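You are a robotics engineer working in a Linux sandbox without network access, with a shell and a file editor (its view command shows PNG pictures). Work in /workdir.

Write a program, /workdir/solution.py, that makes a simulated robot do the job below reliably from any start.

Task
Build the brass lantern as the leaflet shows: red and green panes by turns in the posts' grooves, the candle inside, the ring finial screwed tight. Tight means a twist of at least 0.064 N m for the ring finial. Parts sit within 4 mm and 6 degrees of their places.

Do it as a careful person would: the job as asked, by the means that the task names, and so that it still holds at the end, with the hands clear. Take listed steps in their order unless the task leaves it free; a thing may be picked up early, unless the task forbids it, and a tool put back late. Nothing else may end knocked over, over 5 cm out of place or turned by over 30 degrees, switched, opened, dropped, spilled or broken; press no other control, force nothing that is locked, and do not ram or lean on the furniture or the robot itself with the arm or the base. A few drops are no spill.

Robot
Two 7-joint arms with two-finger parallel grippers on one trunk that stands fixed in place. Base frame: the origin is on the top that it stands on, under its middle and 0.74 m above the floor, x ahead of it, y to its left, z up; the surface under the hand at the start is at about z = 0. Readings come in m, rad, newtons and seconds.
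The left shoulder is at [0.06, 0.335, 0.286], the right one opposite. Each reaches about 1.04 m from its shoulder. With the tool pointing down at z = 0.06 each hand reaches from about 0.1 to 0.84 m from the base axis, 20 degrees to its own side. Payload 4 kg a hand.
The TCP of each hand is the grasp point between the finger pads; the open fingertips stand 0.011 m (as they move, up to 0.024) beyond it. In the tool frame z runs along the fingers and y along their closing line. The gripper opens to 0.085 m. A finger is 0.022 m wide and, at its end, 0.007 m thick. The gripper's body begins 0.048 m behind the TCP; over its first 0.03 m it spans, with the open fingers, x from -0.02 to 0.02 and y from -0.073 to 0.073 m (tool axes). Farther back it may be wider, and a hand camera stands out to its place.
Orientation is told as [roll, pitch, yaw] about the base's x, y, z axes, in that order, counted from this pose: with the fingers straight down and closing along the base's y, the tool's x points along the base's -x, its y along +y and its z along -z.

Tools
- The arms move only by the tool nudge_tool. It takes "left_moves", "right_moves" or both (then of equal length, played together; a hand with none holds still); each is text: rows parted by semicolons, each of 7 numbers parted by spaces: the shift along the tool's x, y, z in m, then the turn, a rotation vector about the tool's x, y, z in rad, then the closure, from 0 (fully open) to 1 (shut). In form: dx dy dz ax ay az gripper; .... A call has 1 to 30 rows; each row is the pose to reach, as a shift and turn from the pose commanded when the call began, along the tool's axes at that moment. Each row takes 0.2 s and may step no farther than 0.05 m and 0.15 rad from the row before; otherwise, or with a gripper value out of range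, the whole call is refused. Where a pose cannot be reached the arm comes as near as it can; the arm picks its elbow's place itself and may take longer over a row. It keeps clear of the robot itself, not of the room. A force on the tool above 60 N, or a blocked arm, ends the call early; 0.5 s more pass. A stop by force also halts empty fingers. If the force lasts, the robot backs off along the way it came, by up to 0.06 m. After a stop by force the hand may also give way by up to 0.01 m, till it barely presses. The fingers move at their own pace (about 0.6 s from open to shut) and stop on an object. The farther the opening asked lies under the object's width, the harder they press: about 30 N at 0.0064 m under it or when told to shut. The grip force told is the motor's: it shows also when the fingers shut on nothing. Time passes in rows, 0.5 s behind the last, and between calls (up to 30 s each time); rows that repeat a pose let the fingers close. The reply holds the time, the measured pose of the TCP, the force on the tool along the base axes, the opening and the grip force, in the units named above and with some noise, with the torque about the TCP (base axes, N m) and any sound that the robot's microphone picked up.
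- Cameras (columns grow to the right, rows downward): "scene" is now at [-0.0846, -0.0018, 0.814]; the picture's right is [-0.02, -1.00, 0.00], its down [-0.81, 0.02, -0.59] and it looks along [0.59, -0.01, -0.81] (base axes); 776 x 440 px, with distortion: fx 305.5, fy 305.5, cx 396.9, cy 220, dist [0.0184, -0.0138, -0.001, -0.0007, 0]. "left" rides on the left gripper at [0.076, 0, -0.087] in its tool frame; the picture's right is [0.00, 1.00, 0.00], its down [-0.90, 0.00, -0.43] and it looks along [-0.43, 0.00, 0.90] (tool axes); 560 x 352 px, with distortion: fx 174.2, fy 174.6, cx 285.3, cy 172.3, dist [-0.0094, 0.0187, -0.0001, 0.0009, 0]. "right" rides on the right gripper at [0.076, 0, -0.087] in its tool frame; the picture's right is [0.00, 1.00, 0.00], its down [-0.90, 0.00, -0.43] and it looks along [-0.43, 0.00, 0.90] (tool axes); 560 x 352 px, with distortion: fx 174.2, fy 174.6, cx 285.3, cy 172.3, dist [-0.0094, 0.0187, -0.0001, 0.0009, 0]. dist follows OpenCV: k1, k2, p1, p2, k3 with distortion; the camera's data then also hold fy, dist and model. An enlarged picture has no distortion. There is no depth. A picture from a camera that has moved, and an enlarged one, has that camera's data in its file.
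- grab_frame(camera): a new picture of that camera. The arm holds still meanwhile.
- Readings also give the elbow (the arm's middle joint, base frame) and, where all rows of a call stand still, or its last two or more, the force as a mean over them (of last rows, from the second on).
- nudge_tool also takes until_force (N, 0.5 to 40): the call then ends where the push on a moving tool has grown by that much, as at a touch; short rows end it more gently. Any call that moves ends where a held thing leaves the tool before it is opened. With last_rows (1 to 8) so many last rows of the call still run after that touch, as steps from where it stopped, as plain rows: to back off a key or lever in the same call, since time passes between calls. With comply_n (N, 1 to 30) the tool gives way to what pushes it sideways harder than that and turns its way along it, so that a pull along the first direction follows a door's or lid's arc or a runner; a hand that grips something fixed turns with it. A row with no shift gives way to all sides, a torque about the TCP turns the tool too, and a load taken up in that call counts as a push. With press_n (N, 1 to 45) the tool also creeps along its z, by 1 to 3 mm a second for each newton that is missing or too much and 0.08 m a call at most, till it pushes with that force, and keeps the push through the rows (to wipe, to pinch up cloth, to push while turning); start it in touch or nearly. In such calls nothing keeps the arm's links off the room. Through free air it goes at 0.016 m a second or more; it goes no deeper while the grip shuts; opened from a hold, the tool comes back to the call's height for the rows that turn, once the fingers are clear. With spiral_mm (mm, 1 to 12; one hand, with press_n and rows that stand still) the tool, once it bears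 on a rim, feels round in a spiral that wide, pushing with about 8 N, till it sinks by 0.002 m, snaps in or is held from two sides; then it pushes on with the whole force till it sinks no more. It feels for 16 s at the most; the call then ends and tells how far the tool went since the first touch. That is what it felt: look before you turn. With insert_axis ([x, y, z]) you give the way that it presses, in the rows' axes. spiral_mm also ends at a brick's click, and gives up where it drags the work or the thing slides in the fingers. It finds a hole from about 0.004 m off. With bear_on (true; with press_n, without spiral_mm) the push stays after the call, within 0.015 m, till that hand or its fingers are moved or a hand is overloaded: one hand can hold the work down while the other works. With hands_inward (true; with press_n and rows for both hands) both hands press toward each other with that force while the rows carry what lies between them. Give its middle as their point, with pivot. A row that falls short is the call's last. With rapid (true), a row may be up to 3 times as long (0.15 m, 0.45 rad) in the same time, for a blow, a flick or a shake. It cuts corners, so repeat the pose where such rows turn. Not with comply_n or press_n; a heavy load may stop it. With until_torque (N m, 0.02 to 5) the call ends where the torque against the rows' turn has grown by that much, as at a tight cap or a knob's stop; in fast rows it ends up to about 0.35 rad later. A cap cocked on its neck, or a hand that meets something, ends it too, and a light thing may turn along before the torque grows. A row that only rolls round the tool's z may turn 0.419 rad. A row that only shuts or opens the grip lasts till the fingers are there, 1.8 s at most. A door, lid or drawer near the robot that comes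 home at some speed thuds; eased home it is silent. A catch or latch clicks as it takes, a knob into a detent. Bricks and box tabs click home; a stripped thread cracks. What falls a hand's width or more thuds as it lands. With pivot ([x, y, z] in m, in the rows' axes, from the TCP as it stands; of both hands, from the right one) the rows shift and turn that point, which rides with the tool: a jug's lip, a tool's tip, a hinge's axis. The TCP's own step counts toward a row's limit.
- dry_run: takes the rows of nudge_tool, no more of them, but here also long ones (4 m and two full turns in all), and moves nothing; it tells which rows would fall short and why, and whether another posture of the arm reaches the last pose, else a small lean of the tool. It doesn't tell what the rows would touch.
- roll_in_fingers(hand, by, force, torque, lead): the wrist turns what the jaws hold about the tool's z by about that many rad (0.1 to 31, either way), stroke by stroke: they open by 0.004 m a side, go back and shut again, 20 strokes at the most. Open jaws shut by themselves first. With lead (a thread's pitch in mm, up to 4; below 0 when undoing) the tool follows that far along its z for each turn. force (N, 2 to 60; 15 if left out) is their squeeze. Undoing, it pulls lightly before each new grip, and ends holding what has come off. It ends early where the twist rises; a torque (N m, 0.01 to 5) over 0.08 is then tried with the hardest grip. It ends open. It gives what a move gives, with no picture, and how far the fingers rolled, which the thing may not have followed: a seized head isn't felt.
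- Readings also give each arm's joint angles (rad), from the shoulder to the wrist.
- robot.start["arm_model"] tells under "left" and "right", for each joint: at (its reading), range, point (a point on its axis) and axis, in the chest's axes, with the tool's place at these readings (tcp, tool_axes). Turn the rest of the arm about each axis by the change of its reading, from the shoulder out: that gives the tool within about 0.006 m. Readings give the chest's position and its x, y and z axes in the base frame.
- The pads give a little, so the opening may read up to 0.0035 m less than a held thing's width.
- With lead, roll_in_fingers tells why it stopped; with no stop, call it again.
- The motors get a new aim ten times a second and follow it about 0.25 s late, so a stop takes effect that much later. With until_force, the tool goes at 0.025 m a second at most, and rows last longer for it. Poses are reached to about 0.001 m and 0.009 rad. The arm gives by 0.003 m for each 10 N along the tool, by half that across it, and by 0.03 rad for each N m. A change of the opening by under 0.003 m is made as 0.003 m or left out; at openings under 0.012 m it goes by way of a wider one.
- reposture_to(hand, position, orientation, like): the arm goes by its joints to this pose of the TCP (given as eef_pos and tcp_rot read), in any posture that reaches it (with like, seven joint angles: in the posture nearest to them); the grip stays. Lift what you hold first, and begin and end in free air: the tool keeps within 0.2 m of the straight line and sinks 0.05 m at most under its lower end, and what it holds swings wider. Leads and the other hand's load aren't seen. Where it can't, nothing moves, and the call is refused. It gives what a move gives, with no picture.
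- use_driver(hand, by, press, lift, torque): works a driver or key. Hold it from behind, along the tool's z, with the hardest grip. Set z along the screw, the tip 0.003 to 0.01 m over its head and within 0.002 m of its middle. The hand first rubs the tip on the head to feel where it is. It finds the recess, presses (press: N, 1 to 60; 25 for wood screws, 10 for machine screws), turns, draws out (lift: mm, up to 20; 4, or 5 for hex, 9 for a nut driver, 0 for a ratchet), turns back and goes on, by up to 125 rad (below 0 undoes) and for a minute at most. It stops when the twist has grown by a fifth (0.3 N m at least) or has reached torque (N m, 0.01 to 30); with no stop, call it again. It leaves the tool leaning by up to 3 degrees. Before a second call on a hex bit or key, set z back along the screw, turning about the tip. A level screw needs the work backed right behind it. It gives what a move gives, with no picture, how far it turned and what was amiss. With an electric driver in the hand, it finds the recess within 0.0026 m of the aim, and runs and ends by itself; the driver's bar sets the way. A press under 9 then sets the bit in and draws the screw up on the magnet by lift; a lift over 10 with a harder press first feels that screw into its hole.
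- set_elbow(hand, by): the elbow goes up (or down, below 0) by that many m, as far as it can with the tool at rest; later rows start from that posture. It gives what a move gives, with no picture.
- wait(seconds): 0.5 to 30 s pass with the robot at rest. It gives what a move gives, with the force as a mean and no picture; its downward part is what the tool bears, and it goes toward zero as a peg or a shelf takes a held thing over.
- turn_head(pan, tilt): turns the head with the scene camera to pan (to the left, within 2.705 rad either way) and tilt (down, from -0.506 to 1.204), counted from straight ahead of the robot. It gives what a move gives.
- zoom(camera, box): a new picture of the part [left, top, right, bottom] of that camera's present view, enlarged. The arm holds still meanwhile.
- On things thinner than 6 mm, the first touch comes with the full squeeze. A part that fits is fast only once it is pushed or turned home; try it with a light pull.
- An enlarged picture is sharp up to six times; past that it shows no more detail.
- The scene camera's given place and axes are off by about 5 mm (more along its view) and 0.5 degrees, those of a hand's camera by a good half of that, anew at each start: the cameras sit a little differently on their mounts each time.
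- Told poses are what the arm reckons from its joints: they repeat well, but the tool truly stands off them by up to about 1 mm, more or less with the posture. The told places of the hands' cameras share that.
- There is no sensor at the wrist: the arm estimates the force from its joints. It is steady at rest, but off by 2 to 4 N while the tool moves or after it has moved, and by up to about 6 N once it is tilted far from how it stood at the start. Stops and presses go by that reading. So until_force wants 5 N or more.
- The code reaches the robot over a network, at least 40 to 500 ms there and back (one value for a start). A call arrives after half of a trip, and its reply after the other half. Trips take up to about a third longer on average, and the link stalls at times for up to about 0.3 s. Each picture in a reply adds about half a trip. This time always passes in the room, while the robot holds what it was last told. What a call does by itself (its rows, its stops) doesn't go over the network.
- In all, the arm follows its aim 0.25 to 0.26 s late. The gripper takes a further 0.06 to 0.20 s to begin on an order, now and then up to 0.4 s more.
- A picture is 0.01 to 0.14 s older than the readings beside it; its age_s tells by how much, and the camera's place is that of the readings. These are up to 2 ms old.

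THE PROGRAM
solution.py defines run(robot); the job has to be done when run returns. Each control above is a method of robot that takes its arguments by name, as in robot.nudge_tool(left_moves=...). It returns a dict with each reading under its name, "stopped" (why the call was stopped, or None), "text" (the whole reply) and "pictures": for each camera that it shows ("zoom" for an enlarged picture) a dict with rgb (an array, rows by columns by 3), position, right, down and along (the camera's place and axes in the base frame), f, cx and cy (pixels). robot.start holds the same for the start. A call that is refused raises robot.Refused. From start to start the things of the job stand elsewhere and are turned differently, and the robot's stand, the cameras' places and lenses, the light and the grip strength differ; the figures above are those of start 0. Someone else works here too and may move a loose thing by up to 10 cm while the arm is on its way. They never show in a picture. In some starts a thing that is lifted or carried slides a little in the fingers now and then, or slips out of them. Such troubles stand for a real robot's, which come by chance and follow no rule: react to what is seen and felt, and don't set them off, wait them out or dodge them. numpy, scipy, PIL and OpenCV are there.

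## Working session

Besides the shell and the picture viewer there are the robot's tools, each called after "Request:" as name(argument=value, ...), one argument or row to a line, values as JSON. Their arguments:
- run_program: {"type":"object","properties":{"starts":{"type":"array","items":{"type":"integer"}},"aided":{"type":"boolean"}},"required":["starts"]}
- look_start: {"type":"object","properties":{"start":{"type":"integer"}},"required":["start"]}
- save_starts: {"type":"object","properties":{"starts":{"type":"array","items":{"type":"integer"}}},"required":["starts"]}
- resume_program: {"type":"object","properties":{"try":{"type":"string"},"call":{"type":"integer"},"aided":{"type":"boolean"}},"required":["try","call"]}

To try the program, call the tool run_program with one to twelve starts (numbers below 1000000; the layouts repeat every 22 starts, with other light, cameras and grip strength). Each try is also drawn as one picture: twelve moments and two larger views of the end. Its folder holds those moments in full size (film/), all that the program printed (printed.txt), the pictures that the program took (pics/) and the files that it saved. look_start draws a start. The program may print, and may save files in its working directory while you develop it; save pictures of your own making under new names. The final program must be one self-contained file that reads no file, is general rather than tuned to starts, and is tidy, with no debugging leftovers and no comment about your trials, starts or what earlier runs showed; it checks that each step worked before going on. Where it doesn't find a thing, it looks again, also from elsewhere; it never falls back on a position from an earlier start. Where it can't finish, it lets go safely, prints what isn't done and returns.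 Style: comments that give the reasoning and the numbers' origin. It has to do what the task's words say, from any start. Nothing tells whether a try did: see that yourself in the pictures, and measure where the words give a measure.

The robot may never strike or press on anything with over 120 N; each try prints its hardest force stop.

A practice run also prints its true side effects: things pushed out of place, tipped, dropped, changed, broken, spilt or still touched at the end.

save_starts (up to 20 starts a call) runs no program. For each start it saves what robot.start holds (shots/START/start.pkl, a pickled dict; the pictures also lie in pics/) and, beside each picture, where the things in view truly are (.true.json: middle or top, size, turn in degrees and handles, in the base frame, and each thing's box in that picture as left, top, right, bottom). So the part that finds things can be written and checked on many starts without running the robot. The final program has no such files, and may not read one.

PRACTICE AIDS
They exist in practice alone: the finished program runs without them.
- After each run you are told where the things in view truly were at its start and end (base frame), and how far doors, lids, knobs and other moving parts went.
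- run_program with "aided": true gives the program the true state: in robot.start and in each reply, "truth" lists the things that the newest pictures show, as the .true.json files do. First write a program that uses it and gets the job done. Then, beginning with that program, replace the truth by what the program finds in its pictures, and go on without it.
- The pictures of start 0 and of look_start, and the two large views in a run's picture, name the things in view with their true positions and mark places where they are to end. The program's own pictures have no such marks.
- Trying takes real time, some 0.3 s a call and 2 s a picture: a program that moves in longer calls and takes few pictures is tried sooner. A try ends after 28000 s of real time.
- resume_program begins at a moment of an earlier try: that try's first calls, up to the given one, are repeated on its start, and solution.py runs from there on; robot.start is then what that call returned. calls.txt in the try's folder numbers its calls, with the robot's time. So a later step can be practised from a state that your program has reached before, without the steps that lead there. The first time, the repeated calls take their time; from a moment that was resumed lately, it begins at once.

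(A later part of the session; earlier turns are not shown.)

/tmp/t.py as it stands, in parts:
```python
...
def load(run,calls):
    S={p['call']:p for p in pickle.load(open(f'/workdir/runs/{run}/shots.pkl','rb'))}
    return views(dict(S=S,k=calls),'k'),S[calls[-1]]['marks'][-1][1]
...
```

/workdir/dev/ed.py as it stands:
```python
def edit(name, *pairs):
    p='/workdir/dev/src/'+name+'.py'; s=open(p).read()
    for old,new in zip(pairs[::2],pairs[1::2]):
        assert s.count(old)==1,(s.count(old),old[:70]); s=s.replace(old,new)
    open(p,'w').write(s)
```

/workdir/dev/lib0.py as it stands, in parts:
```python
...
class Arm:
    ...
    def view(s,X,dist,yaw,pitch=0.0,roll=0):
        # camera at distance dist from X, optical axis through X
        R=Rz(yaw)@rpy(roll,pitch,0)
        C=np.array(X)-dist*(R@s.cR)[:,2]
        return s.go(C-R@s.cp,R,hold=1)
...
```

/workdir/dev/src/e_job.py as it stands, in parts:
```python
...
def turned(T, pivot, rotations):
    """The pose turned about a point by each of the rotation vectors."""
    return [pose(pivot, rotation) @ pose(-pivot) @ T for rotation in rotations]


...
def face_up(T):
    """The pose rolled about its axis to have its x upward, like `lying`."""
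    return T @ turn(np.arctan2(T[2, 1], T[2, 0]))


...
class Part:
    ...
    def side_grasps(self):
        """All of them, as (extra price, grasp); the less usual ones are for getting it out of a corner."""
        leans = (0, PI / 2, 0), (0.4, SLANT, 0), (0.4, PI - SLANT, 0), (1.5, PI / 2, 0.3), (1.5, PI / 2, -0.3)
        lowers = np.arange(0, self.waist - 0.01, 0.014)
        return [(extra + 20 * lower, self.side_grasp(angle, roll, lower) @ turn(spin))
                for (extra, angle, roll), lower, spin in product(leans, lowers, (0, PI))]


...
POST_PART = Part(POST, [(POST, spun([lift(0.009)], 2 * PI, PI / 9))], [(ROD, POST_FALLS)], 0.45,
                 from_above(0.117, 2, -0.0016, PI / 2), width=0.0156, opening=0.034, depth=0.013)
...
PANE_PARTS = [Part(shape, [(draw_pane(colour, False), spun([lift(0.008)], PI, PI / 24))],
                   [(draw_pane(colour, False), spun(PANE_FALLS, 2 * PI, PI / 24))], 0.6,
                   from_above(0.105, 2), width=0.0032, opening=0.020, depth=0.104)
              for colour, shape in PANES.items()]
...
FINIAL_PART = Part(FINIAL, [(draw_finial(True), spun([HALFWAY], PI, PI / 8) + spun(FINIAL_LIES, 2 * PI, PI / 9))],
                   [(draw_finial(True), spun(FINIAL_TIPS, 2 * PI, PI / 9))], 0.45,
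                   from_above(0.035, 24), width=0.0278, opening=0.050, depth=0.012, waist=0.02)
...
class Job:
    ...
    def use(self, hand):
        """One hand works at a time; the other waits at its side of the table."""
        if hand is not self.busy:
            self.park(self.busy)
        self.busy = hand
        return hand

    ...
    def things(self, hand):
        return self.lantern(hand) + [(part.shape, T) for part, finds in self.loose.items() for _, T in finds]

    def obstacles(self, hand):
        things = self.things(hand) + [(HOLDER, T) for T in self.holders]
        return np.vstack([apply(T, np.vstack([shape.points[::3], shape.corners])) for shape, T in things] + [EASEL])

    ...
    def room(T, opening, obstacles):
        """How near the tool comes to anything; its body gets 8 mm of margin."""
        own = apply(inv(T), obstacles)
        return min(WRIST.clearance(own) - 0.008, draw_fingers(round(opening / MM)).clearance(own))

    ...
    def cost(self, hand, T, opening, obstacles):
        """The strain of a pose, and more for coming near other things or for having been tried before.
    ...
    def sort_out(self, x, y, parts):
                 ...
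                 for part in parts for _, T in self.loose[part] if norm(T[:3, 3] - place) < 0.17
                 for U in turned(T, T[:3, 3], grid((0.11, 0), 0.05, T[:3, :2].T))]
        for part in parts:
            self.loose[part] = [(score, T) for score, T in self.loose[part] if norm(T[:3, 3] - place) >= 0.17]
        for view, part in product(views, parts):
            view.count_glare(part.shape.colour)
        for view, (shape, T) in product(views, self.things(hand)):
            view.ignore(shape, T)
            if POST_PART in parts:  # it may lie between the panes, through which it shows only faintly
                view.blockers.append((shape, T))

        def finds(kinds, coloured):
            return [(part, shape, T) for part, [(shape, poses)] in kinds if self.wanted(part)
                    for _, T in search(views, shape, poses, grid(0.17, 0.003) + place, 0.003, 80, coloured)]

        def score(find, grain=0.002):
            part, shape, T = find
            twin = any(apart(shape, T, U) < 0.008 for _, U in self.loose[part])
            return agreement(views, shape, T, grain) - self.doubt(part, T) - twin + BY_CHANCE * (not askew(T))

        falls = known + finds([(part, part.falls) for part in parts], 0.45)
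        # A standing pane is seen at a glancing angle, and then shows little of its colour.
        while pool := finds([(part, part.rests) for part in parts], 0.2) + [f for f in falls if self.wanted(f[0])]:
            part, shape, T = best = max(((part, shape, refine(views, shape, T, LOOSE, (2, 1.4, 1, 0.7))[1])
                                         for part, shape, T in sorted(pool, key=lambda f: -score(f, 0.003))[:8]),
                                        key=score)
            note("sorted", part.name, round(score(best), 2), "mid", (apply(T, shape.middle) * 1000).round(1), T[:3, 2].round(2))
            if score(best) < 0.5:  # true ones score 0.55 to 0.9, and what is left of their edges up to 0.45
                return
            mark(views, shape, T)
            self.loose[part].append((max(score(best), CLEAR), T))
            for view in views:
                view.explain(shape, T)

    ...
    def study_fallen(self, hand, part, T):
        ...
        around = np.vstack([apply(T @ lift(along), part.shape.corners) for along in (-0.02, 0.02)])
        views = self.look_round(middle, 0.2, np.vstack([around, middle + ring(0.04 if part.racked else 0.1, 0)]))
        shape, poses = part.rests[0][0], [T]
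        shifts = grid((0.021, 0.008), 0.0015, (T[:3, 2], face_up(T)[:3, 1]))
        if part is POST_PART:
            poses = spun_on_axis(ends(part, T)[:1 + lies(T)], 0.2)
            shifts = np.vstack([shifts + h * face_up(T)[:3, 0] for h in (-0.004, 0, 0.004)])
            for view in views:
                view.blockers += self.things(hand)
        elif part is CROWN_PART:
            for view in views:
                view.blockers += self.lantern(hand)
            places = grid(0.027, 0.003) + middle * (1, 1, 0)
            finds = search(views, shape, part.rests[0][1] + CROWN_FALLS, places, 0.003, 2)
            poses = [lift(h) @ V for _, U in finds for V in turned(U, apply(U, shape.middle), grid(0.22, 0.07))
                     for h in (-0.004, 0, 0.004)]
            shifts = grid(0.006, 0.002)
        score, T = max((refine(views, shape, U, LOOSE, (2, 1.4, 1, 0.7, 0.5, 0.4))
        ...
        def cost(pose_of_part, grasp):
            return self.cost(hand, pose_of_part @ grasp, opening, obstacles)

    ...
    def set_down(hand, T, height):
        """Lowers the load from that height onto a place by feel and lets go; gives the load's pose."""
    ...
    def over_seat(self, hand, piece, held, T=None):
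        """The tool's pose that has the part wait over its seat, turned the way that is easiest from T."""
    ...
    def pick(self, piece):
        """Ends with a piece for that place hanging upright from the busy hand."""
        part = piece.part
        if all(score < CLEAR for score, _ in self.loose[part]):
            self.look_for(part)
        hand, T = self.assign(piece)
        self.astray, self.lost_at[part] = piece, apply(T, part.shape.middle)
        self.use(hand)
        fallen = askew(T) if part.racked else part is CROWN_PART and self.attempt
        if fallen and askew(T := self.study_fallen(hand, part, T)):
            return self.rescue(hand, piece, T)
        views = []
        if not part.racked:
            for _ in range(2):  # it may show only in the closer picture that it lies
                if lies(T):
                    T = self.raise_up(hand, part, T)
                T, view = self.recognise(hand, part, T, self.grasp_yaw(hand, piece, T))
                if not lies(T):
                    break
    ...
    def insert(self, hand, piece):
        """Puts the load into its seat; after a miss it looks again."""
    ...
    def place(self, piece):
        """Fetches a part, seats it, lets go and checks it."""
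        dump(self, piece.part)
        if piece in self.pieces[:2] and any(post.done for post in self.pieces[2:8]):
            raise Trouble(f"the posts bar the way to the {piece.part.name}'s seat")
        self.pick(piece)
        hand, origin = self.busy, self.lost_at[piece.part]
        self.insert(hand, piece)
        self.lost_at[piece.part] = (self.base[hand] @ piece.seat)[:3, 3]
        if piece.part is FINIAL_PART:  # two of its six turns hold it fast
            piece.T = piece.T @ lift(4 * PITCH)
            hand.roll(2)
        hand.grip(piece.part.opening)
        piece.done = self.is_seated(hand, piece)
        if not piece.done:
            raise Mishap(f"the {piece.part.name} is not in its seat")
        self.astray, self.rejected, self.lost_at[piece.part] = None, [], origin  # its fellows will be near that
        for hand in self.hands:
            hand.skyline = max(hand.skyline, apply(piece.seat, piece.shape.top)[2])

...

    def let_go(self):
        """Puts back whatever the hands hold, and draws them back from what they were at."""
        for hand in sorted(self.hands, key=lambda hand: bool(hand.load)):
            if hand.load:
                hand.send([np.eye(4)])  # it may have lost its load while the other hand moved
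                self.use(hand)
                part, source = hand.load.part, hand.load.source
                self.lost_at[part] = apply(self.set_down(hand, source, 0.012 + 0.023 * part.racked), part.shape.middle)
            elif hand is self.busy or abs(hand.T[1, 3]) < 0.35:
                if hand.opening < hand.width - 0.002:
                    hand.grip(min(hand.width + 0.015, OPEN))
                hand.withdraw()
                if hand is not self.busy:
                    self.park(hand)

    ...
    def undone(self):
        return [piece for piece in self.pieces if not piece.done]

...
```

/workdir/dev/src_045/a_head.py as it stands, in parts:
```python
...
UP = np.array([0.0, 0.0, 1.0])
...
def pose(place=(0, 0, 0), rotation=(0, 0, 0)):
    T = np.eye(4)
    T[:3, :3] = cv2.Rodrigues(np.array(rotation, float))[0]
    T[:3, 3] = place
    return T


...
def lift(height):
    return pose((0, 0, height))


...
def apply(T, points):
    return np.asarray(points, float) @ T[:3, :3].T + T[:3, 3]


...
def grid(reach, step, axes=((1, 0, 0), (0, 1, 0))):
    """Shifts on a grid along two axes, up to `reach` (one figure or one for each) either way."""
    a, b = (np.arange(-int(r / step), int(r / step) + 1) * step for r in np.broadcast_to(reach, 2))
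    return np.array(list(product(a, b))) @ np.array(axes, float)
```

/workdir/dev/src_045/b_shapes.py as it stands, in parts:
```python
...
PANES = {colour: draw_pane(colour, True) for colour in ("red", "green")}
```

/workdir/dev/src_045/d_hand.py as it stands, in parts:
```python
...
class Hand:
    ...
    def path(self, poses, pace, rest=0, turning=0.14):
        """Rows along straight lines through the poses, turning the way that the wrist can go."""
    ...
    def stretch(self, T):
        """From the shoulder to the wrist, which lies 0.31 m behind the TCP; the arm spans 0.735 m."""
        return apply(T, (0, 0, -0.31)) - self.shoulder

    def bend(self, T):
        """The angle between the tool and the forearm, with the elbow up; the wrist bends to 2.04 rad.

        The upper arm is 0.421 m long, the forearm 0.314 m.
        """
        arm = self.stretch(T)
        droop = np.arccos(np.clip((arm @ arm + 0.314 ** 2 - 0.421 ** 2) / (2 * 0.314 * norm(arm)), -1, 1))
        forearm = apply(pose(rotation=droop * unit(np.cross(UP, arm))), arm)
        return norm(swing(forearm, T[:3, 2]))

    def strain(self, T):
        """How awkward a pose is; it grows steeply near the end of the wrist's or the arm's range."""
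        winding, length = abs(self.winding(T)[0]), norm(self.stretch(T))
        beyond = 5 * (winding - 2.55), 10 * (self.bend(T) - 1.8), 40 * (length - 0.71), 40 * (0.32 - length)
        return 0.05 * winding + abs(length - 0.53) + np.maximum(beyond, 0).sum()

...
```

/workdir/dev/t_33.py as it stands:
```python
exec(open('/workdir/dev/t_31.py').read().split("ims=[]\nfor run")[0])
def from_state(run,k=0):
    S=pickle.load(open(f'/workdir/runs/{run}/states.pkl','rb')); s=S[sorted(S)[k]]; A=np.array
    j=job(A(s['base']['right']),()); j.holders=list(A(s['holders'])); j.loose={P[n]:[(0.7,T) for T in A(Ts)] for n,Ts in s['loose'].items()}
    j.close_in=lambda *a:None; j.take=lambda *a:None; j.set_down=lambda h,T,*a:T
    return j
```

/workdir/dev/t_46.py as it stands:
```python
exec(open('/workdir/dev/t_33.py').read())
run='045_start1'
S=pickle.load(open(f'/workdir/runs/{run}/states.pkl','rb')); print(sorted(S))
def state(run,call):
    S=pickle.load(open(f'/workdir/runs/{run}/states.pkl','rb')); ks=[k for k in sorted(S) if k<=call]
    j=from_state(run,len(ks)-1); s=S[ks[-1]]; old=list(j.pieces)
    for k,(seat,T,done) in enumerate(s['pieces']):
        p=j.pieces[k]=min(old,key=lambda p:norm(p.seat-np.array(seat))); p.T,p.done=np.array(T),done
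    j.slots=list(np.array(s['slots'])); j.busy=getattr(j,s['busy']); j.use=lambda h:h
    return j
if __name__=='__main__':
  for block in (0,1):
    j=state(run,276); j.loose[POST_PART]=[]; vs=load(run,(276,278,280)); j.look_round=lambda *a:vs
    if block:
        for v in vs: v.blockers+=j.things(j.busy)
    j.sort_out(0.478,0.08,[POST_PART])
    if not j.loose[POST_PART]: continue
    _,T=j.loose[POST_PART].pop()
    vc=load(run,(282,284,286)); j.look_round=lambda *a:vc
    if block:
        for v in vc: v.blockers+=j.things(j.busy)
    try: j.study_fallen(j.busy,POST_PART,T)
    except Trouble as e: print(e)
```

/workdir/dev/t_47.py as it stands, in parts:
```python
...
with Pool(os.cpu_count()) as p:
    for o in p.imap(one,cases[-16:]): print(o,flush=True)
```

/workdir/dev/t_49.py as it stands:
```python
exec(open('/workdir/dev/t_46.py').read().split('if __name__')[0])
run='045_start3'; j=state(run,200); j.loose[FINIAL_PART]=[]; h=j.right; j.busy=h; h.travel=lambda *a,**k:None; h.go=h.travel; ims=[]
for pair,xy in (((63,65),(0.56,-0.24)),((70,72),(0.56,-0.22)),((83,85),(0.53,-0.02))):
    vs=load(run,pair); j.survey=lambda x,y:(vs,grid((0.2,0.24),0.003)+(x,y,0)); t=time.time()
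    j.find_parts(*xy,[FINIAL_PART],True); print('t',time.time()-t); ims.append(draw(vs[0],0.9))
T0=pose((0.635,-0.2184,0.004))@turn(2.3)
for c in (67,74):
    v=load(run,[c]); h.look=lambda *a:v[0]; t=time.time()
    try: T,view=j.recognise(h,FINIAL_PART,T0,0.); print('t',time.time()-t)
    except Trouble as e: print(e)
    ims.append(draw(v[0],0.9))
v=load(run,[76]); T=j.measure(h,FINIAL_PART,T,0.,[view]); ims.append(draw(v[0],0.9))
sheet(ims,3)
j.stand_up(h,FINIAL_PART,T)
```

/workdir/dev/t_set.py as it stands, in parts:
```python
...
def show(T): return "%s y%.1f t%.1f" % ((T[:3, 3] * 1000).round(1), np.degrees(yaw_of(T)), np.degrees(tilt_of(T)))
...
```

View /workdir/view/a.png

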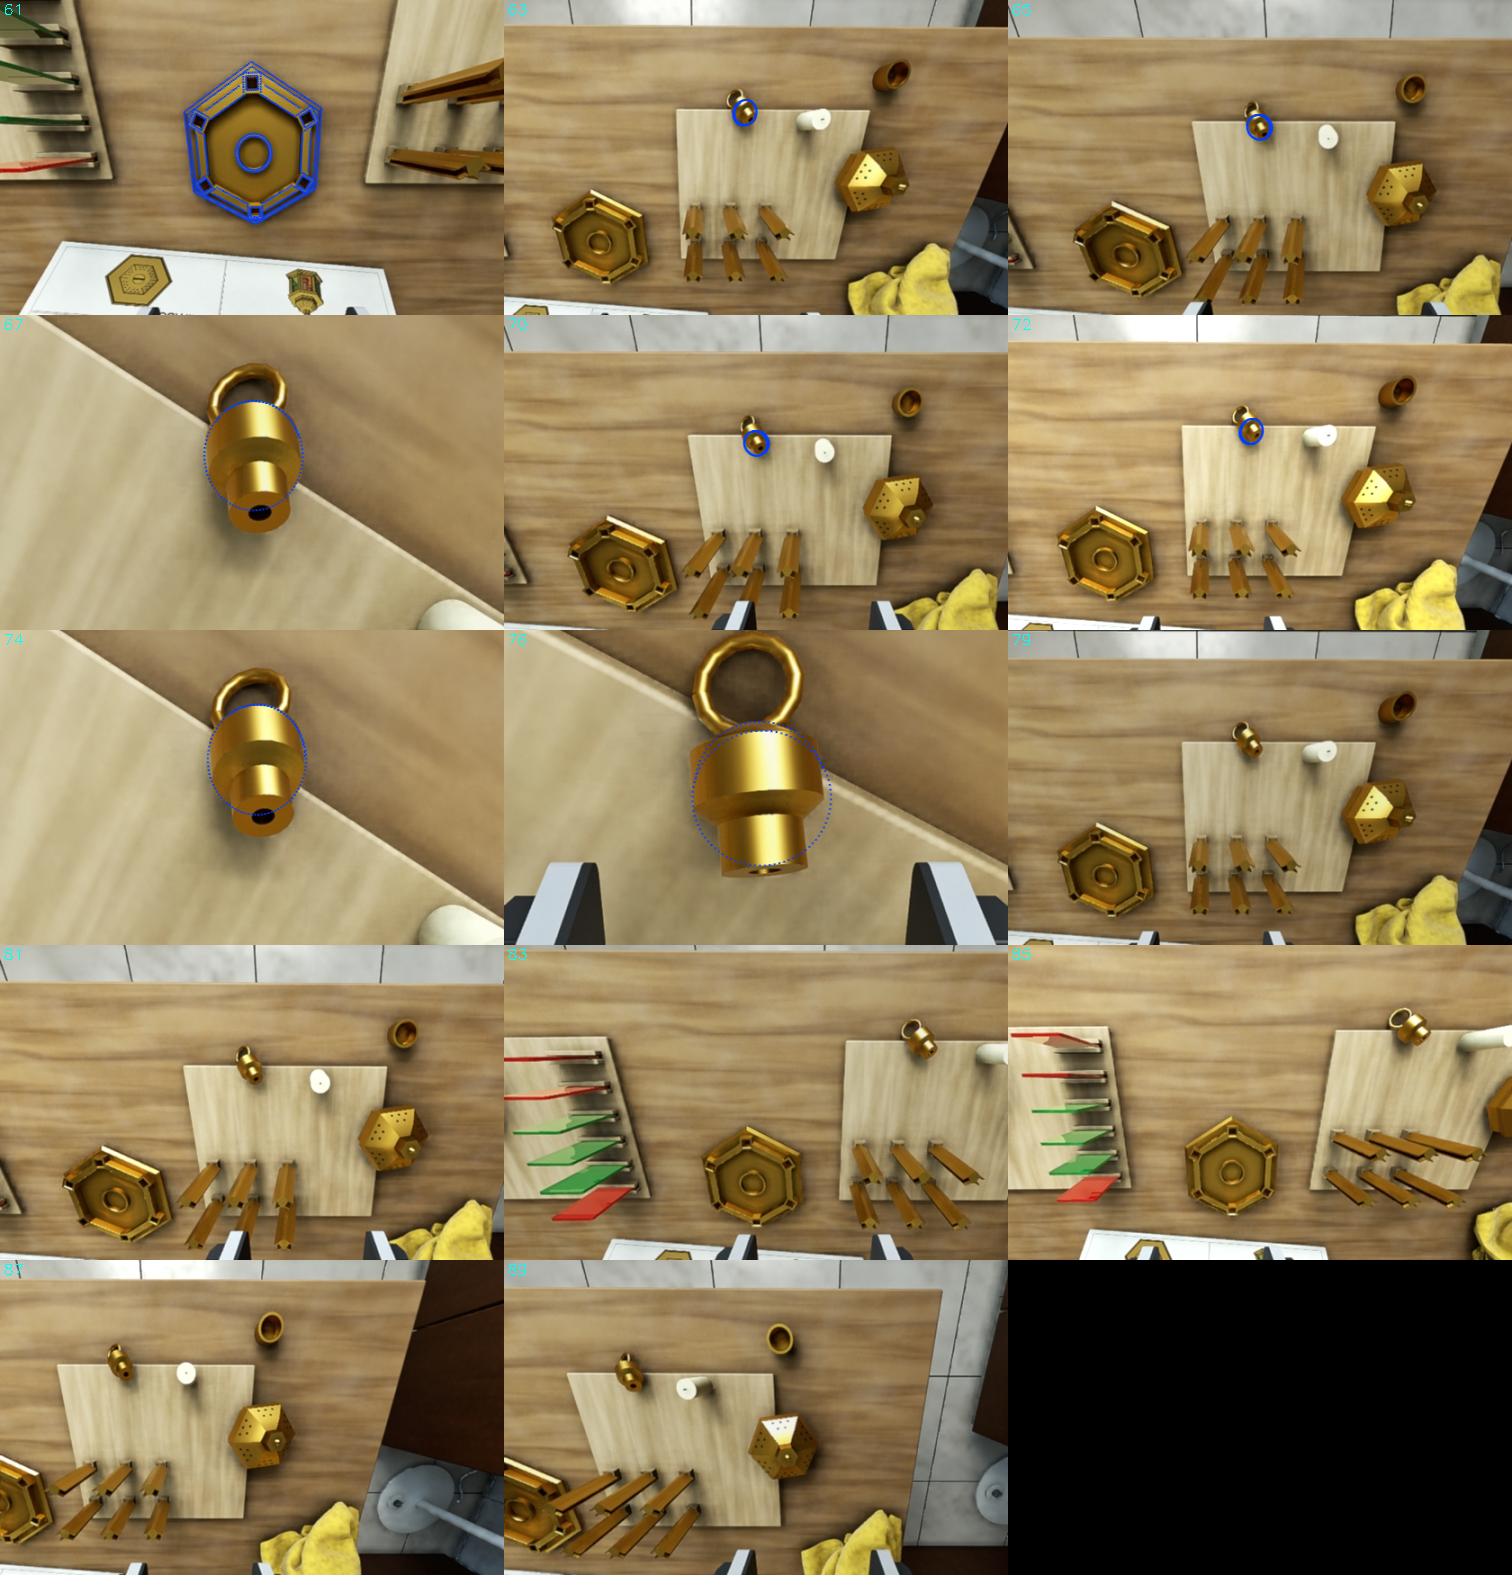

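```bash
cd /workdir; sed -i 's/j.use=lambda h:h/j.use=lambda h:h; j.lost_at={}/' dev/t_46.py; sed -i 's/j=state(run,200)/j=state(run,107)/' dev/t_49.py; grep STATE runs/045_start3/log.txt | head -2; OMP_NUM_THREADS=1 python3 dev/t_49.py; cat /tmp/t47.txt | cut -c1-150 | grep -v "sorted" | tail -n +12
```

```text
[106 191] STATE cup
[121 214] STATE candle
[113, 127, 138, 156, 171, 183, 198, 210, 222, 234, 247, 280, 332, 378, 424, 470, 516, 562, 608, 654, 700]
    survey finial [(0.62, '[ 626.6 -228.1   24.8] y40.0 t110.1')]
t 7.8900604248046875
    survey finial [(0.62, '[ 626.6 -226.1   24.8] y40.0 t110.1')]
t 8.042466402053833
    survey finial [(0.59, '[ 628.6 -234.2   11. ] y-120.0 t69.9')]
t 4.8825531005859375
    believe finial 0.73 tint 0.98 [ 626.9 -225.2   36.1] y34.8 t130.6 [ 0.61  0.45 -0.65]
t 2.4528980255126953
    believe finial 0.72 tint 0.99 [ 626.9 -225.2   35.8] y39.3 t130.6 [ 0.61  0.45 -0.65]
t 2.363710880279541
    believe finial 0.64 tint 0.91 [ 626.8 -225.1   37. ] y47.8 t130.6 [ 0.61  0.45 -0.65]
    plan 9.89 False [ 565.  -168.3   21.9] y94.1 t90.0 stand 1.35
045_start19 235 OLD 0.79  -> 0.63 mid [ 386.1 -140.1   15.9] [-0.87 -0.49 -0.  ] [-0.3 
      fallen post 0.63 mid [ 386.1 -140.1   15.9] [-0.87 -0.49 -0.  ] [-0.3   0.55 -0.
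      t 13 3
045_start19 252 OLD 0.78  -> 0.61 mid [ 386.  -139.9   15.8] [-0.87 -0.49  0.  ] [-0.31
      fallen post 0.61 mid [ 386.  -139.9   15.8] [-0.87 -0.49  0.  ] [-0.31  0.55 -0.
      t 14 3
045_start19 269 OLD 0.79  -> 0.61 mid [ 387.6 -139.3   16.1] [-0.88 -0.47 -0.  ] [-0.29
      fallen post 0.61 mid [ 387.6 -139.3   16.1] [-0.88 -0.47 -0.  ] [-0.29  0.55 -0.
      t 19 3
045_start19 286 OLD 0.78  -> 0.64 mid [ 387.6 -139.4   16.2] [-0.88 -0.47 -0.  ] [-0.3 
      fallen post 0.64 mid [ 387.6 -139.4   16.2] [-0.88 -0.47 -0.  ] [-0.3   0.55 -0.
      t 20 2
045_start19 303 OLD 0.79  -> 0.67 mid [ 387.6 -139.2   16.1] [-0.88 -0.47 -0.01] [-0.29
      fallen post 0.67 mid [ 387.6 -139.2   16.1] [-0.88 -0.47 -0.  ] [-0.29  0.55 -0.
      t 20 5
045_start19 320 OLD 0.79  -> 0.67 mid [ 387.8 -139.    16.1] [-0.88 -0.47 -0.  ] [-0.29
      fallen post 0.67 mid [ 387.8 -139.1   16.1] [-0.88 -0.47 -0.  ] [-0.29  0.55 -0.
      t 19 4
```

```bash
cd /workdir; cat >> dev/t_49.py <<'EOF'
part=FINIAL_PART; obstacles=j.obstacles(h); T=face_up(T); opening=part.width+0.011
for extra,g in part.side_grasps():
    U=T@g; print(round(extra,2),show(U),'room',round(j.room(U,opening,obstacles)*1000,1),'strain',round(h.strain(U),2))
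print({p.name:[show(T) for _,T in f] for p,f in j.loose.items() if not p.racked})
EOF
OMP_NUM_THREADS=1 python3 dev/t_49.py | tail -13
```

```text
    believe finial 0.64 tint 0.91 [ 626.8 -225.1   37. ] y47.8 t130.6 [ 0.61  0.45 -0.65]
    plan 9.89 False [ 565.  -168.3   21.9] y94.1 t90.0 stand 1.35
0.0 [ 644.3 -212.    31.8] y36.7 t139.4 room 3.5 strain 7.39
0.0 [ 644.3 -212.    31.8] y-143.3 t139.4 room 3.5 strain 9.69
0.4 [ 649.3 -208.4   29.8] y36.7 t114.4 room 3.5 strain 14.05
0.4 [ 649.3 -208.4   29.8] y-143.3 t114.4 room 3.5 strain 16.37
0.4 [ 642.1 -213.8   37.6] y36.7 t164.4 room 3.5 strain 0.15
0.4 [ 642.1 -213.8   37.6] y-143.3 t164.4 room 3.5 strain 2.43
1.5 [ 651.2 -213.6   37.1] y36.7 t136.5 room 2.1 strain 9.59
1.5 [ 651.2 -213.6   37.1] y-143.3 t136.5 room 2.1 strain 12.43
1.5 [ 644.8 -205.1   37.1] y36.7 t136.5 room 4.3 strain 5.3
1.5 [ 644.8 -205.1   37.1] y-143.3 t136.5 room 4.3 strain 7.08
{'cup': ['[ 676. -402.    4.] y0.0 t0.0'], 'candle': ['[ 625. -300.    4.] y0.0 t0.0'], 'crown': ['[590. 380.   4.] y40.0 t0.0'], 'roof': ['[ 553. -402.    4.] y36.0 t0.0'], 'finial': ['[ 628.6 -234.2   11. ] y-120.0 t69.9']}
```

```bash
cd /workdir; cat > /tmp/e6.py <<'EOF'
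import sys; sys.path.insert(0,'/workdir/dev'); from ed import edit
edit('e_job',
'''# The finial lies with its ring at any roll; over a tray's edge it tips by 20 degrees toward either end.
''','''# The finial lies with its ring at any roll; over a tray's edge it tips by 20 degrees, or onto its ring by 40.
''',
'''turned(T, 0.018 * UP, ((0, 0.35, 0), (0, -0.35, 0)))]''','''turned(T, 0.019 * UP, np.outer((-0.35, 0.35, 0.7), (0, 1, 0)))]''',
'''        lays = sorted(((cost(U, slanted), U) for U in lays), key=lambda p: p[0])[:8]
''','''        lays = sorted(((cost(U, slanted), U) for U in lays), key=lambda p: p[0])[:80]
''')
EOF
python3 /tmp/e6.py; sed -i 's/^j.stand_up(h,FINIAL_PART,T)/j.loose[FINIAL_PART]=[]; t=time.time(); j.stand_up(h,FINIAL_PART,T); print(time.time()-t)/' dev/t_49.py;  OMP_NUM_THREADS=1 python3 dev/t_49.py | head -15;  cat /tmp/t47.txt | cut -c1-150 | tail -n 42
```

```text
[113, 127, 138, 156, 171, 183, 198, 210, 222, 234, 247, 280, 332, 378, 424, 470, 516, 562, 608, 654, 700]
    survey finial [(0.72, '[ 628.7 -226.3   31. ] y40.0 t130.1')]
t 10.278640508651733
    survey finial [(0.7, '[ 628.7 -224.3   31. ] y40.0 t130.1')]
t 10.577639818191528
    survey finial [(0.68, '[ 628.7 -228.3   31. ] y40.0 t130.1')]
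t 5.055041551589966
    believe finial 0.74 tint 0.98 [ 626.9 -225.2   36.4] y99.6 t130.7 [ 0.61  0.45 -0.65]
t 1.5174829959869385
    believe finial 0.72 tint 0.99 [ 626.9 -225.2   36.1] y99.6 t130.7 [ 0.61  0.45 -0.65]
t 1.5164880752563477
    believe finial 0.64 tint 0.91 [ 626.8 -225.1   37.1] y99.7 t130.6 [ 0.61  0.45 -0.65]
    plan 2.77 False [ 611.  -196.    21.9] y-153.4 t90.0 stand 0.41
1.851038932800293
0.0 [ 644.4 -212.1   31.8] y36.7 t139.4 room 33.3 strain 7.39
045_start19 286 OLD 0.78  -> 0.64 mid [ 387.6 -139.4   16.2] [-0.88 -0.47 -0.  ] [-0.3 
      sorted post 0.78 mid [ 388.3 -139.5   16.3] [-0.88 -0.47 -0.01]
      fallen post 0.64 mid [ 387.6 -139.4   16.2] [-0.88 -0.47 -0.  ] [-0.3   0.55 -0.
      t 20 2
045_start19 303 OLD 0.79  -> 0.67 mid [ 387.6 -139.2   16.1] [-0.88 -0.47 -0.01] [-0.29
      sorted post 0.79 mid [ 388.7 -139.3   16.4] [-0.88 -0.48  0.  ]
      fallen post 0.67 mid [ 387.6 -139.2   16.1] [-0.88 -0.47 -0.  ] [-0.29  0.55 -0.
      t 20 5
045_start19 320 OLD 0.79  -> 0.67 mid [ 387.8 -139.    16.1] [-0.88 -0.47 -0.  ] [-0.29
      sorted post 0.79 mid [ 389.2 -139.4   17. ] [-0.88 -0.47 -0.01]
      fallen post 0.67 mid [ 387.8 -139.1   16.1] [-0.88 -0.47 -0.  ] [-0.29  0.55 -0.
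      t 19 4
045_start19 337 OLD 0.79  -> 0.67 mid [ 387.9 -139.1   16.1] [-0.88 -0.47 -0.01] [-0.29
      sorted post 0.79 mid [ 388.9 -139.1   16. ] [-0.88 -0.47 -0.01]
      fallen post 0.67 mid [ 387.8 -139.1   16.1] [-0.88 -0.47 -0.01] [-0.29  0.55 -0.
      t 17 3
045_start19 354 OLD 0.79  -> 0.66 mid [ 388.1 -139.    16.1] [-0.88 -0.47 -0.  ] [-0.29
      sorted post 0.79 mid [ 389.  -139.2   15.3] [-0.88 -0.47 -0.01]
      fallen post 0.66 mid [ 388.1 -139.    16.1] [-0.88 -0.47 -0.  ] [-0.29  0.55 -0.
      t 17 4
045_start19 371 OLD 0.79  -> 0.65 mid [ 388.7 -138.5   16.7] [-0.89 -0.46 -0.01] [-0.29
      sorted post 0.79 mid [ 390.  -138.6   16.6] [-0.89 -0.46 -0.01]
      fallen post 0.65 mid [ 388.7 -138.5   16.6] [-0.89 -0.46 -0.01] [-0.28  0.56 -0.
      t 22 4
045_start19 388 OLD 0.79  -> 0.66 mid [ 388.7 -138.8   15.7] [-0.89 -0.46 -0.  ] [-0.29
      sorted post 0.79 mid [ 390.  -138.5   16.5] [-0.89 -0.46 -0.01]
      fallen post 0.67 mid [ 388.7 -138.8   15.7] [-0.89 -0.46 -0.  ] [-0.29  0.56 -0.
      t 23 4
045_start19 405 OLD 0.8 m -> 0.66 mid [ 388.8 -138.7   15.6] [-0.89 -0.46 -0.  ] [-0.29
      sorted post 0.8 mid [ 389.9 -138.7   16.7] [-0.89 -0.46 -0.03]
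      fallen post 0.66 mid [ 388.8 -138.7   15.6] [-0.89 -0.46 -0.  ] [-0.29  0.55 -0.
      t 15 4
045_start7 211 OLD 0.84  ; 0.71  ; 0.52  -> 0.68 mid [ 370.8 -181.1    9.9] [-0.68 -0.74  0.  ] [ 0.64
      sorted post 0.84 mid [ 369.  -180.4    8.1] [-0.67 -0.74 -0.04]
      sorted post 0.71 mid [ 503.7 -260.3   67.2] [0.01 0.   1.  ]
      sorted post 0.49 mid [480.8 -89.2  32.6] [-0.33  0.92  0.2 ]
      fallen post 0.69 mid [ 370.8 -181.1    9.9] [-0.68 -0.74 -0.  ] [ 0.64 -0.59  0.
      t 28 4
045_start7 373 OLD 0.51  -> 0.52 mid [527.8  73.   24.1] [ 0.82  0.5  -0.29] [-0.46  0
      sorted post 0.51 mid [526.4  65.4   0.6] [ 0.83  0.52 -0.22]
      fallen post 0.32 mid [527.6  75.6  11.3] [ 0.82  0.51 -0.25] [ 0.47 -0.86 -0.21]
      EXC Trouble('the post is not where it fell')
```

View /workdir/view/a.png

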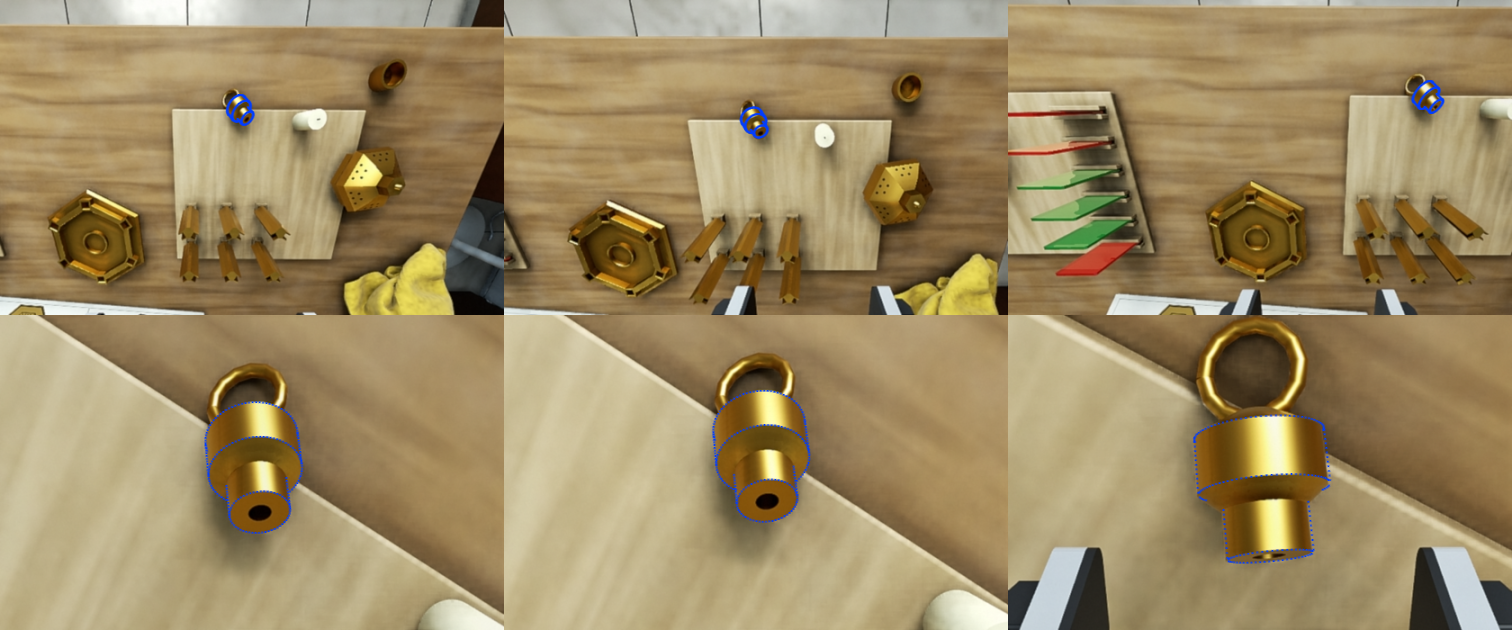

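```bash
cd /workdir; cat > /tmp/e7.py <<'EOF'
import sys; sys.path.insert(0,'/workdir/dev'); from ed import edit
edit('e_job',
'''                view.blockers += self.things(hand)
''','''                view.blockers += [(kind.shape, U) for kind in (part, *PANE_PARTS) for _, U in self.loose[kind]]
''',
'''            if POST_PART in parts:  # it may lie between the panes, through which it shows only faintly
''','''            if POST_PART in parts and shape.colour in PANES:  # a post shows only faintly through them
''')
EOF
python3 /tmp/e7.py; sed -i 's/p.imap(one,cases\[-16:\])/p.imap(one,[c for c in cases if "start19" not in c[0] and "start12" not in c[0]])/' dev/t_47.py; OMP_NUM_THREADS=1 python3 dev/t_47.py | cut -c1-150
```

```text
[113, 127, 138, 156, 171, 183, 198, 210, 222, 234, 247, 280, 332, 378, 424, 470, 516, 562, 608, 654, 700]
18
033_start118 191 OLD 0.63  -> 0.6 mid [ 548.2 -195.3   16.7] [ 0.08 -1.   -0.  ] [-0.01 
      EXC KeyError('slots')
037_start160 220 OLD 0.78  -> 0.57 mid [585.  -96.1  16.2] [1.   0.01 0.  ] [ 0.01 -0.63
      sorted post 0.78 mid [584.9 -95.3  16.6] [1.   0.   0.01]
      fallen post 0.57 mid [585.  -96.   16.2] [1.   0.01 0.  ] [ 0.01 -0.63 -0.77]
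      t 7 2
045_start1 280 OLD 0.51  -> 0.31 mid [477.4 112.2  16.6] [0.16 0.97 0.18] [-0.14 -0.16
      sorted post 0.55 mid [474.7 111.9  15.1] [0.14 0.98 0.1 ]
      fallen post 0.65 mid [478.7 111.5  20.3] [0.2  0.95 0.26] [-0.12 -0.24  0.96]
      t 12 2
045_start7 211 OLD 0.84  ; 0.71  ; 0.52  -> 0.68 mid [ 370.8 -181.1    9.9] [-0.68 -0.74  0.  ] [ 0.64
      sorted post 0.84 mid [ 369.  -180.4    8.1] [-0.67 -0.74 -0.04]
      sorted post 0.71 mid [ 503.7 -260.3   67.2] [0.01 0.   1.  ]
      sorted post 0.49 mid [480.7 -89.2  32.5] [-0.33  0.92  0.2 ]
      fallen post 0.69 mid [ 370.8 -181.1    9.9] [-0.68 -0.74 -0.  ] [ 0.64 -0.59  0.
      t 14 2
045_start7 373 OLD 0.51  -> 0.52 mid [527.8  73.   24.1] [ 0.82  0.5  -0.29] [-0.46  0
      sorted post 0.49 mid [527.9  66.8  12.1] [ 0.71  0.7  -0.05]
      EXC ValueError('min() iterable argument is empty')
```

```bash
cd /workdir; cp -r dev/src dev/src_046a; cp dev/src/e_job.py /tmp/e_new.py; cp dev/src_045/e_job.py dev/src/e_job.py; sed 's/"start19" not in c\[0\] and "start12" not in c\[0\]/"start7" in c[0]/' dev/t_47.py > /tmp/t47b.py; OMP_NUM_THREADS=1 python3 /tmp/t47b.py | cut -c1-150; cp /tmp/e_new.py dev/src/e_job.py; python3 dev/sh.py 045_start7 3 0.9 366-380; P='TROUBLE\|DROP\|sorted\|fallen\|way\|drag' dev/lg.sh 045_start7 200 420
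```

```text
[113, 127, 138, 156, 171, 183, 198, 210, 222, 234, 247, 280, 332, 378, 424, 470, 516, 562, 608, 654, 700]
18
045_start7 211 OLD 0.84  ; 0.71  ; 0.52  -> 0.68 mid [ 370.8 -181.1    9.9] [-0.68 -0.74  0.  ] [ 0.64
      sorted post 0.84 mid [ 369.  -180.4    8.1] [-0.67 -0.74 -0.04]
      sorted post 0.71 mid [ 503.7 -260.3   67.2] [0.01 0.   1.  ]
      sorted post 0.49 mid [480.7 -89.2  32.5] [-0.33  0.92  0.2 ]
      fallen post 0.68 mid [ 370.8 -181.1    9.9] [-0.68 -0.74  0.  ] [ 0.64 -0.59  0.
      t 13 1
045_start7 373 OLD 0.51  -> 0.52 mid [527.8  73.   24.1] [ 0.82  0.5  -0.29] [-0.46  0
      sorted post 0.48 mid [527.5  66.4   9.9] [ 0.72  0.69 -0.04]
      EXC ValueError('min() iterable argument is empty')
[201 409] DROP post 5 from [ 505.2 -152.4    8.6] y0.3 t0.4
[203 412] TROUBLE the post slipped out of the fingers
[211 427] sorted post 0.84 mid [ 369.  -180.5    7.9] [-0.67 -0.74 -0.04]
[211 427] sorted post 0.71 mid [ 503.7 -260.4   67.2] [0.01 0.   1.  ]
[211 427] sorted post 0.52 mid [480.5 -88.7  31.5] [-0.32  0.91  0.25]
[217 451] fallen post 0.68 mid [ 370.8 -181.1    9.9] [-0.68 -0.74  0.  ] [ 0.64 -0.59  0.48]
[217 451] way 1.5 0.02 [ 396.5 -155.2   21.9] y47.4 t180.0 held [22.  -0.  11.3] y90.0 t90.0 end [474.2  69.5 255. ] y-5.0 t90.0 True
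[248 518] fallen post 0.67 mid [480.2 -88.3  28.6] [-0.31  0.91  0.28] [0.95 0.32 0.  ]
[248 518] way 1.55 0.02 [ 489.  -109.4   33.2] y-71.4 t178.5 held [33.8  0.  20.3] y-89.9 t105.0 end [474.   69.9 257.9] y-68.4 t105.0 True
[264 551] DROP post 5 from [474.4  80.3 219.3] y20.9 t0.2
[266 554] TROUBLE the post slipped out of the fingers
[269 561] TROUBLE the left hand was stopped: stopped in row 5 (left hand): the force on the tool passed its limit at 62 N (the readings are from after the stop); the comm
[278 575] sorted post 0.47 mid [524.1  74.5  10.4] [ 0.91  0.42 -0.04]
[298 623] sorted post 0.14 mid [ 601.4 -266.6   66.3] [-0.02 -0.05  1.  ]
[304 638] sorted post 0.49 mid [531.4  76.1  28.5] [-0.81 -0.5   0.31]
[310 656] sorted post 0.36 mid [ 389.7 -475.3   11.1] [-0.42  0.9  -0.09]
[316 674] sorted post 0.4 mid [ 286.  -462.1   60.4] [ 0.14 -0.21  0.97]
[322 714] sorted post 0.25 mid [403.    7.3   9.6] [ 0.31 -0.95 -0.09]
[329 736] sorted post 0.47 mid [525.3  70.8  11.5] [ 0.78  0.62 -0.03]
[335 755] TROUBLE no post is to be seen
[342 776] sorted post 0.16 mid [ 599.8 -263.4   69.6] [-0.03 -0.03  1.  ]
[348 791] sorted post 0.48 mid [530.4  75.5  28.2] [-0.81 -0.5   0.3 ]
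[354 808] sorted post 0.37 mid [ 390.7 -475.7   12.1] [-0.42  0.91 -0.05]
[360 824] sorted post 0.39 mid [ 285.6 -462.4   60.3] [ 0.14 -0.22  0.97]
[366 865] sorted post 0.29 mid [409.1   9.    9.2] [ 0.17 -0.98 -0.08]
[373 887] sorted post 0.51 mid [528.7  70.3  20.4] [ 0.82  0.53 -0.2 ]
[379 906] fallen post 0.52 mid [527.8  73.   24.1] [ 0.82  0.5  -0.29] [-0.46  0.26 -0.85]
[379 906] way 14.06 0.02 [533.3  77.2  32. ] y-148.6 t148.3 held [58.  -0.  26.8] y116.3 t105.0 end [474.  -69.9 257.9] y68.4 t105.0 True
```

View /workdir/view/a.png

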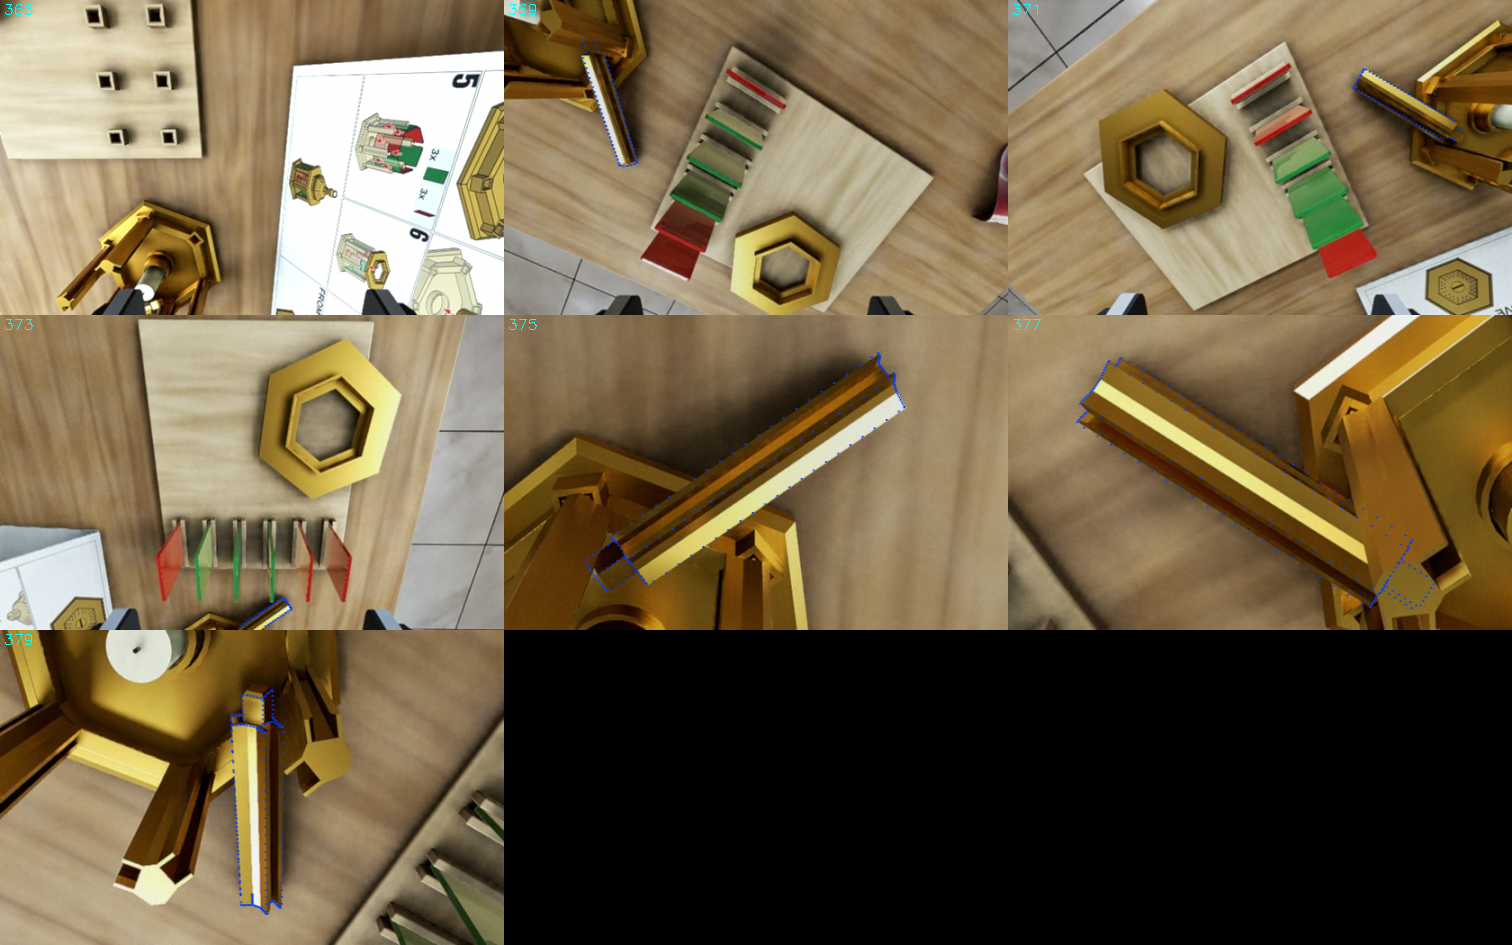

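```bash
cd /workdir; cat > /tmp/e8.py <<'EOF'
import sys; sys.path.insert(0,'/workdir/dev'); from ed import edit
edit('e_job',
'''            if score(best) < 0.5:  # true ones score 0.55 to 0.9, and what is left of their edges up to 0.45
''','''            # True ones score 0.55 to 0.9, but 0.47 half over the base; a fellow's leftover edges score up to 0.45.
            if score(best) < (0.5 if self.loose[part] else 0.44):
''',
'''        hand, origin = self.busy, self.lost_at[piece.part]
''','''        hand, origin = self.busy, self.lost_at[piece.part]
        # After a hand-over the seat may be too far, and then any other of its kind will do.
        seats = [piece] + [other for other in self.undone() if other.part is piece.part]
        piece = self.astray = min(seats, key=lambda other: hand.overreach(self.over_seat(hand, other, hand.load.held)))
''',
'''                self.use(hand)
                part, source = hand.load.part, hand.load.source
                self.lost_at[part] = apply(self.set_down(hand, source, 0.012 + 0.023 * part.racked), part.shape.middle)
''','''                self.put_back(self.use(hand))
''',
'''    def let_go(self):
''','''    def put_back(self, hand):
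        """Sets the load down where it came from or, if that is too far, at the freest place on the hand's side."""
        part, T, obstacles = hand.load.part, hand.load.source, self.obstacles(hand)
        height = 0.012 + 0.023 * part.racked
        if hand.overreach(lift(height) @ T @ inv(hand.load.held)):
            places = grid((0.06, 0.08), 0.02) + (0.54, 0.22 * hand.side, 0.008)
            T = pose(max(places, key=lambda place: norm((obstacles - place)[:, :2], axis=1).min()))
        self.lost_at[part] = apply(self.set_down(hand, T, height), part.shape.middle)

    def let_go(self):
''')
edit('d_hand','''    def bend(self, T):''','''    def overreach(self, T):
        """By how much the pose is too far, with 5 mm to spare."""
        return max(norm(self.stretch(T)) - 0.73, 0)

    def bend(self, T):''')
EOF
python3 /tmp/e8.py; cat dev/src/t_drop2.py; cat dev/build.sh; cat dev/final.py
```

```text
# ---- drop harness (aided runs only)
CHANCE = {"post": 0.25, "red pane": 0.3, "green pane": 0.3, "cup": 0.4, "candle": 0.4, "crown": 1, "roof": 0.4, "finial": 1}
RNG = []; DROPPED = set()
class Done(Exception): pass
def drop(hand, aim):
    load, r = hand.load, RNG[0]
    rows = hand.path(hand.arch(hand.T, aim), 0.045)
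    k = int(r.choice([2, 2, 3, 3, 3, 4, 5, 7] if load.part.name == "crown" else [2, 2, 2, 2, 3, 3, 3, 3, 4, 5]))
    k = min(k, len(rows) - 1)
    note("DROP", load.part.name, k, "from", show(hand.T @ load.held))
    key = hand.name + "_moves"; S = inv(hand.T)
    a = hand.rows([S @ T for T in rows[:k]])[key]
    hand.opening = min(hand.width + 0.012, OPEN); hand.load = None
    b = hand.rows([S @ T for T in rows[k:k + 1] * 2])[key]
    hand.read(hand.robot.nudge_tool(**{key: a + ";" + b}))
    hand.grip(0)
    raise Slip(load.part, apply(hand.T @ load.held, load.part.shape.middle))
def first(job):
    new = id(job.step_token) not in DROPPED; DROPPED.add(id(job.step_token)); return new
_pick = Job.pick
def pick(self, piece):
    _pick(self, piece)
    if first(self):
        if RNG[0].random() < CHANCE[piece.part.name] and not self.busy.load.makeshift: drop(self.busy, self.over_seat(self.busy, piece, self.busy.load.held))
    else: note("RESCUED", piece.part.name, "attempt", self.attempt)
Job.pick = pick
_take = Job.take
def take(self, hand, part, T, grasp):
    _take(self, hand, part, T, grasp)
    if self.step_name == "secure_finial" and first(self) and RNG[0].random() < 0.5: drop(hand, pose((0.02, 0.02, 0.012)) @ hand.T)
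Job.take = take
_persist = Job.persist; TOKENS = []
def persist(self, *a, **k):
    TOKENS.append(object()); self.step_token = TOKENS[-1]; self.step_name = a[0].__name__
    return _persist(self, *a, **k)
Job.persist = persist
def roll(self, turns): raise Done
Hand.roll = roll
def run(robot):
    RNG.append(np.random.default_rng(int(abs(sum(robot.start["left_eef_pos"]) * 1e5)) + int(robot.start["pictures"]["scene"]["rgb"].sum()) % 9973))
    j = Job(robot)
    try:
        with suppress(Trouble): j.build()
    except Done:
        j.busy.grip(0.05); print("FINIAL ON")
    j.trouble = None
    with suppress(Trouble): j.persist(j.leave)
    print(j.report())
#!/bin/bash
cd /workdir/dev/src; cat a_head.py b_shapes.py c_vision.py d_hand.py e_job.py $1 z_dev.py > /workdir/solution.py; cd /workdir; python3 -c "import solution"; rm -rf __pycache__ log.txt
import re
src=''.join(open(f'/workdir/dev/src/{n}.py').read() for n in ('a_head','b_shapes','c_vision','d_hand','e_job'))
out=[l for l in src.split('\n') if not re.search(r'(^\s*|: |; )(note|mark|dump)\(',l)]
open('/workdir/dev/final_solution.py','w').write('\n'.join(out))
print(len(src.split('\n'))-len(out),'lines stripped;',len(out),'left')
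```

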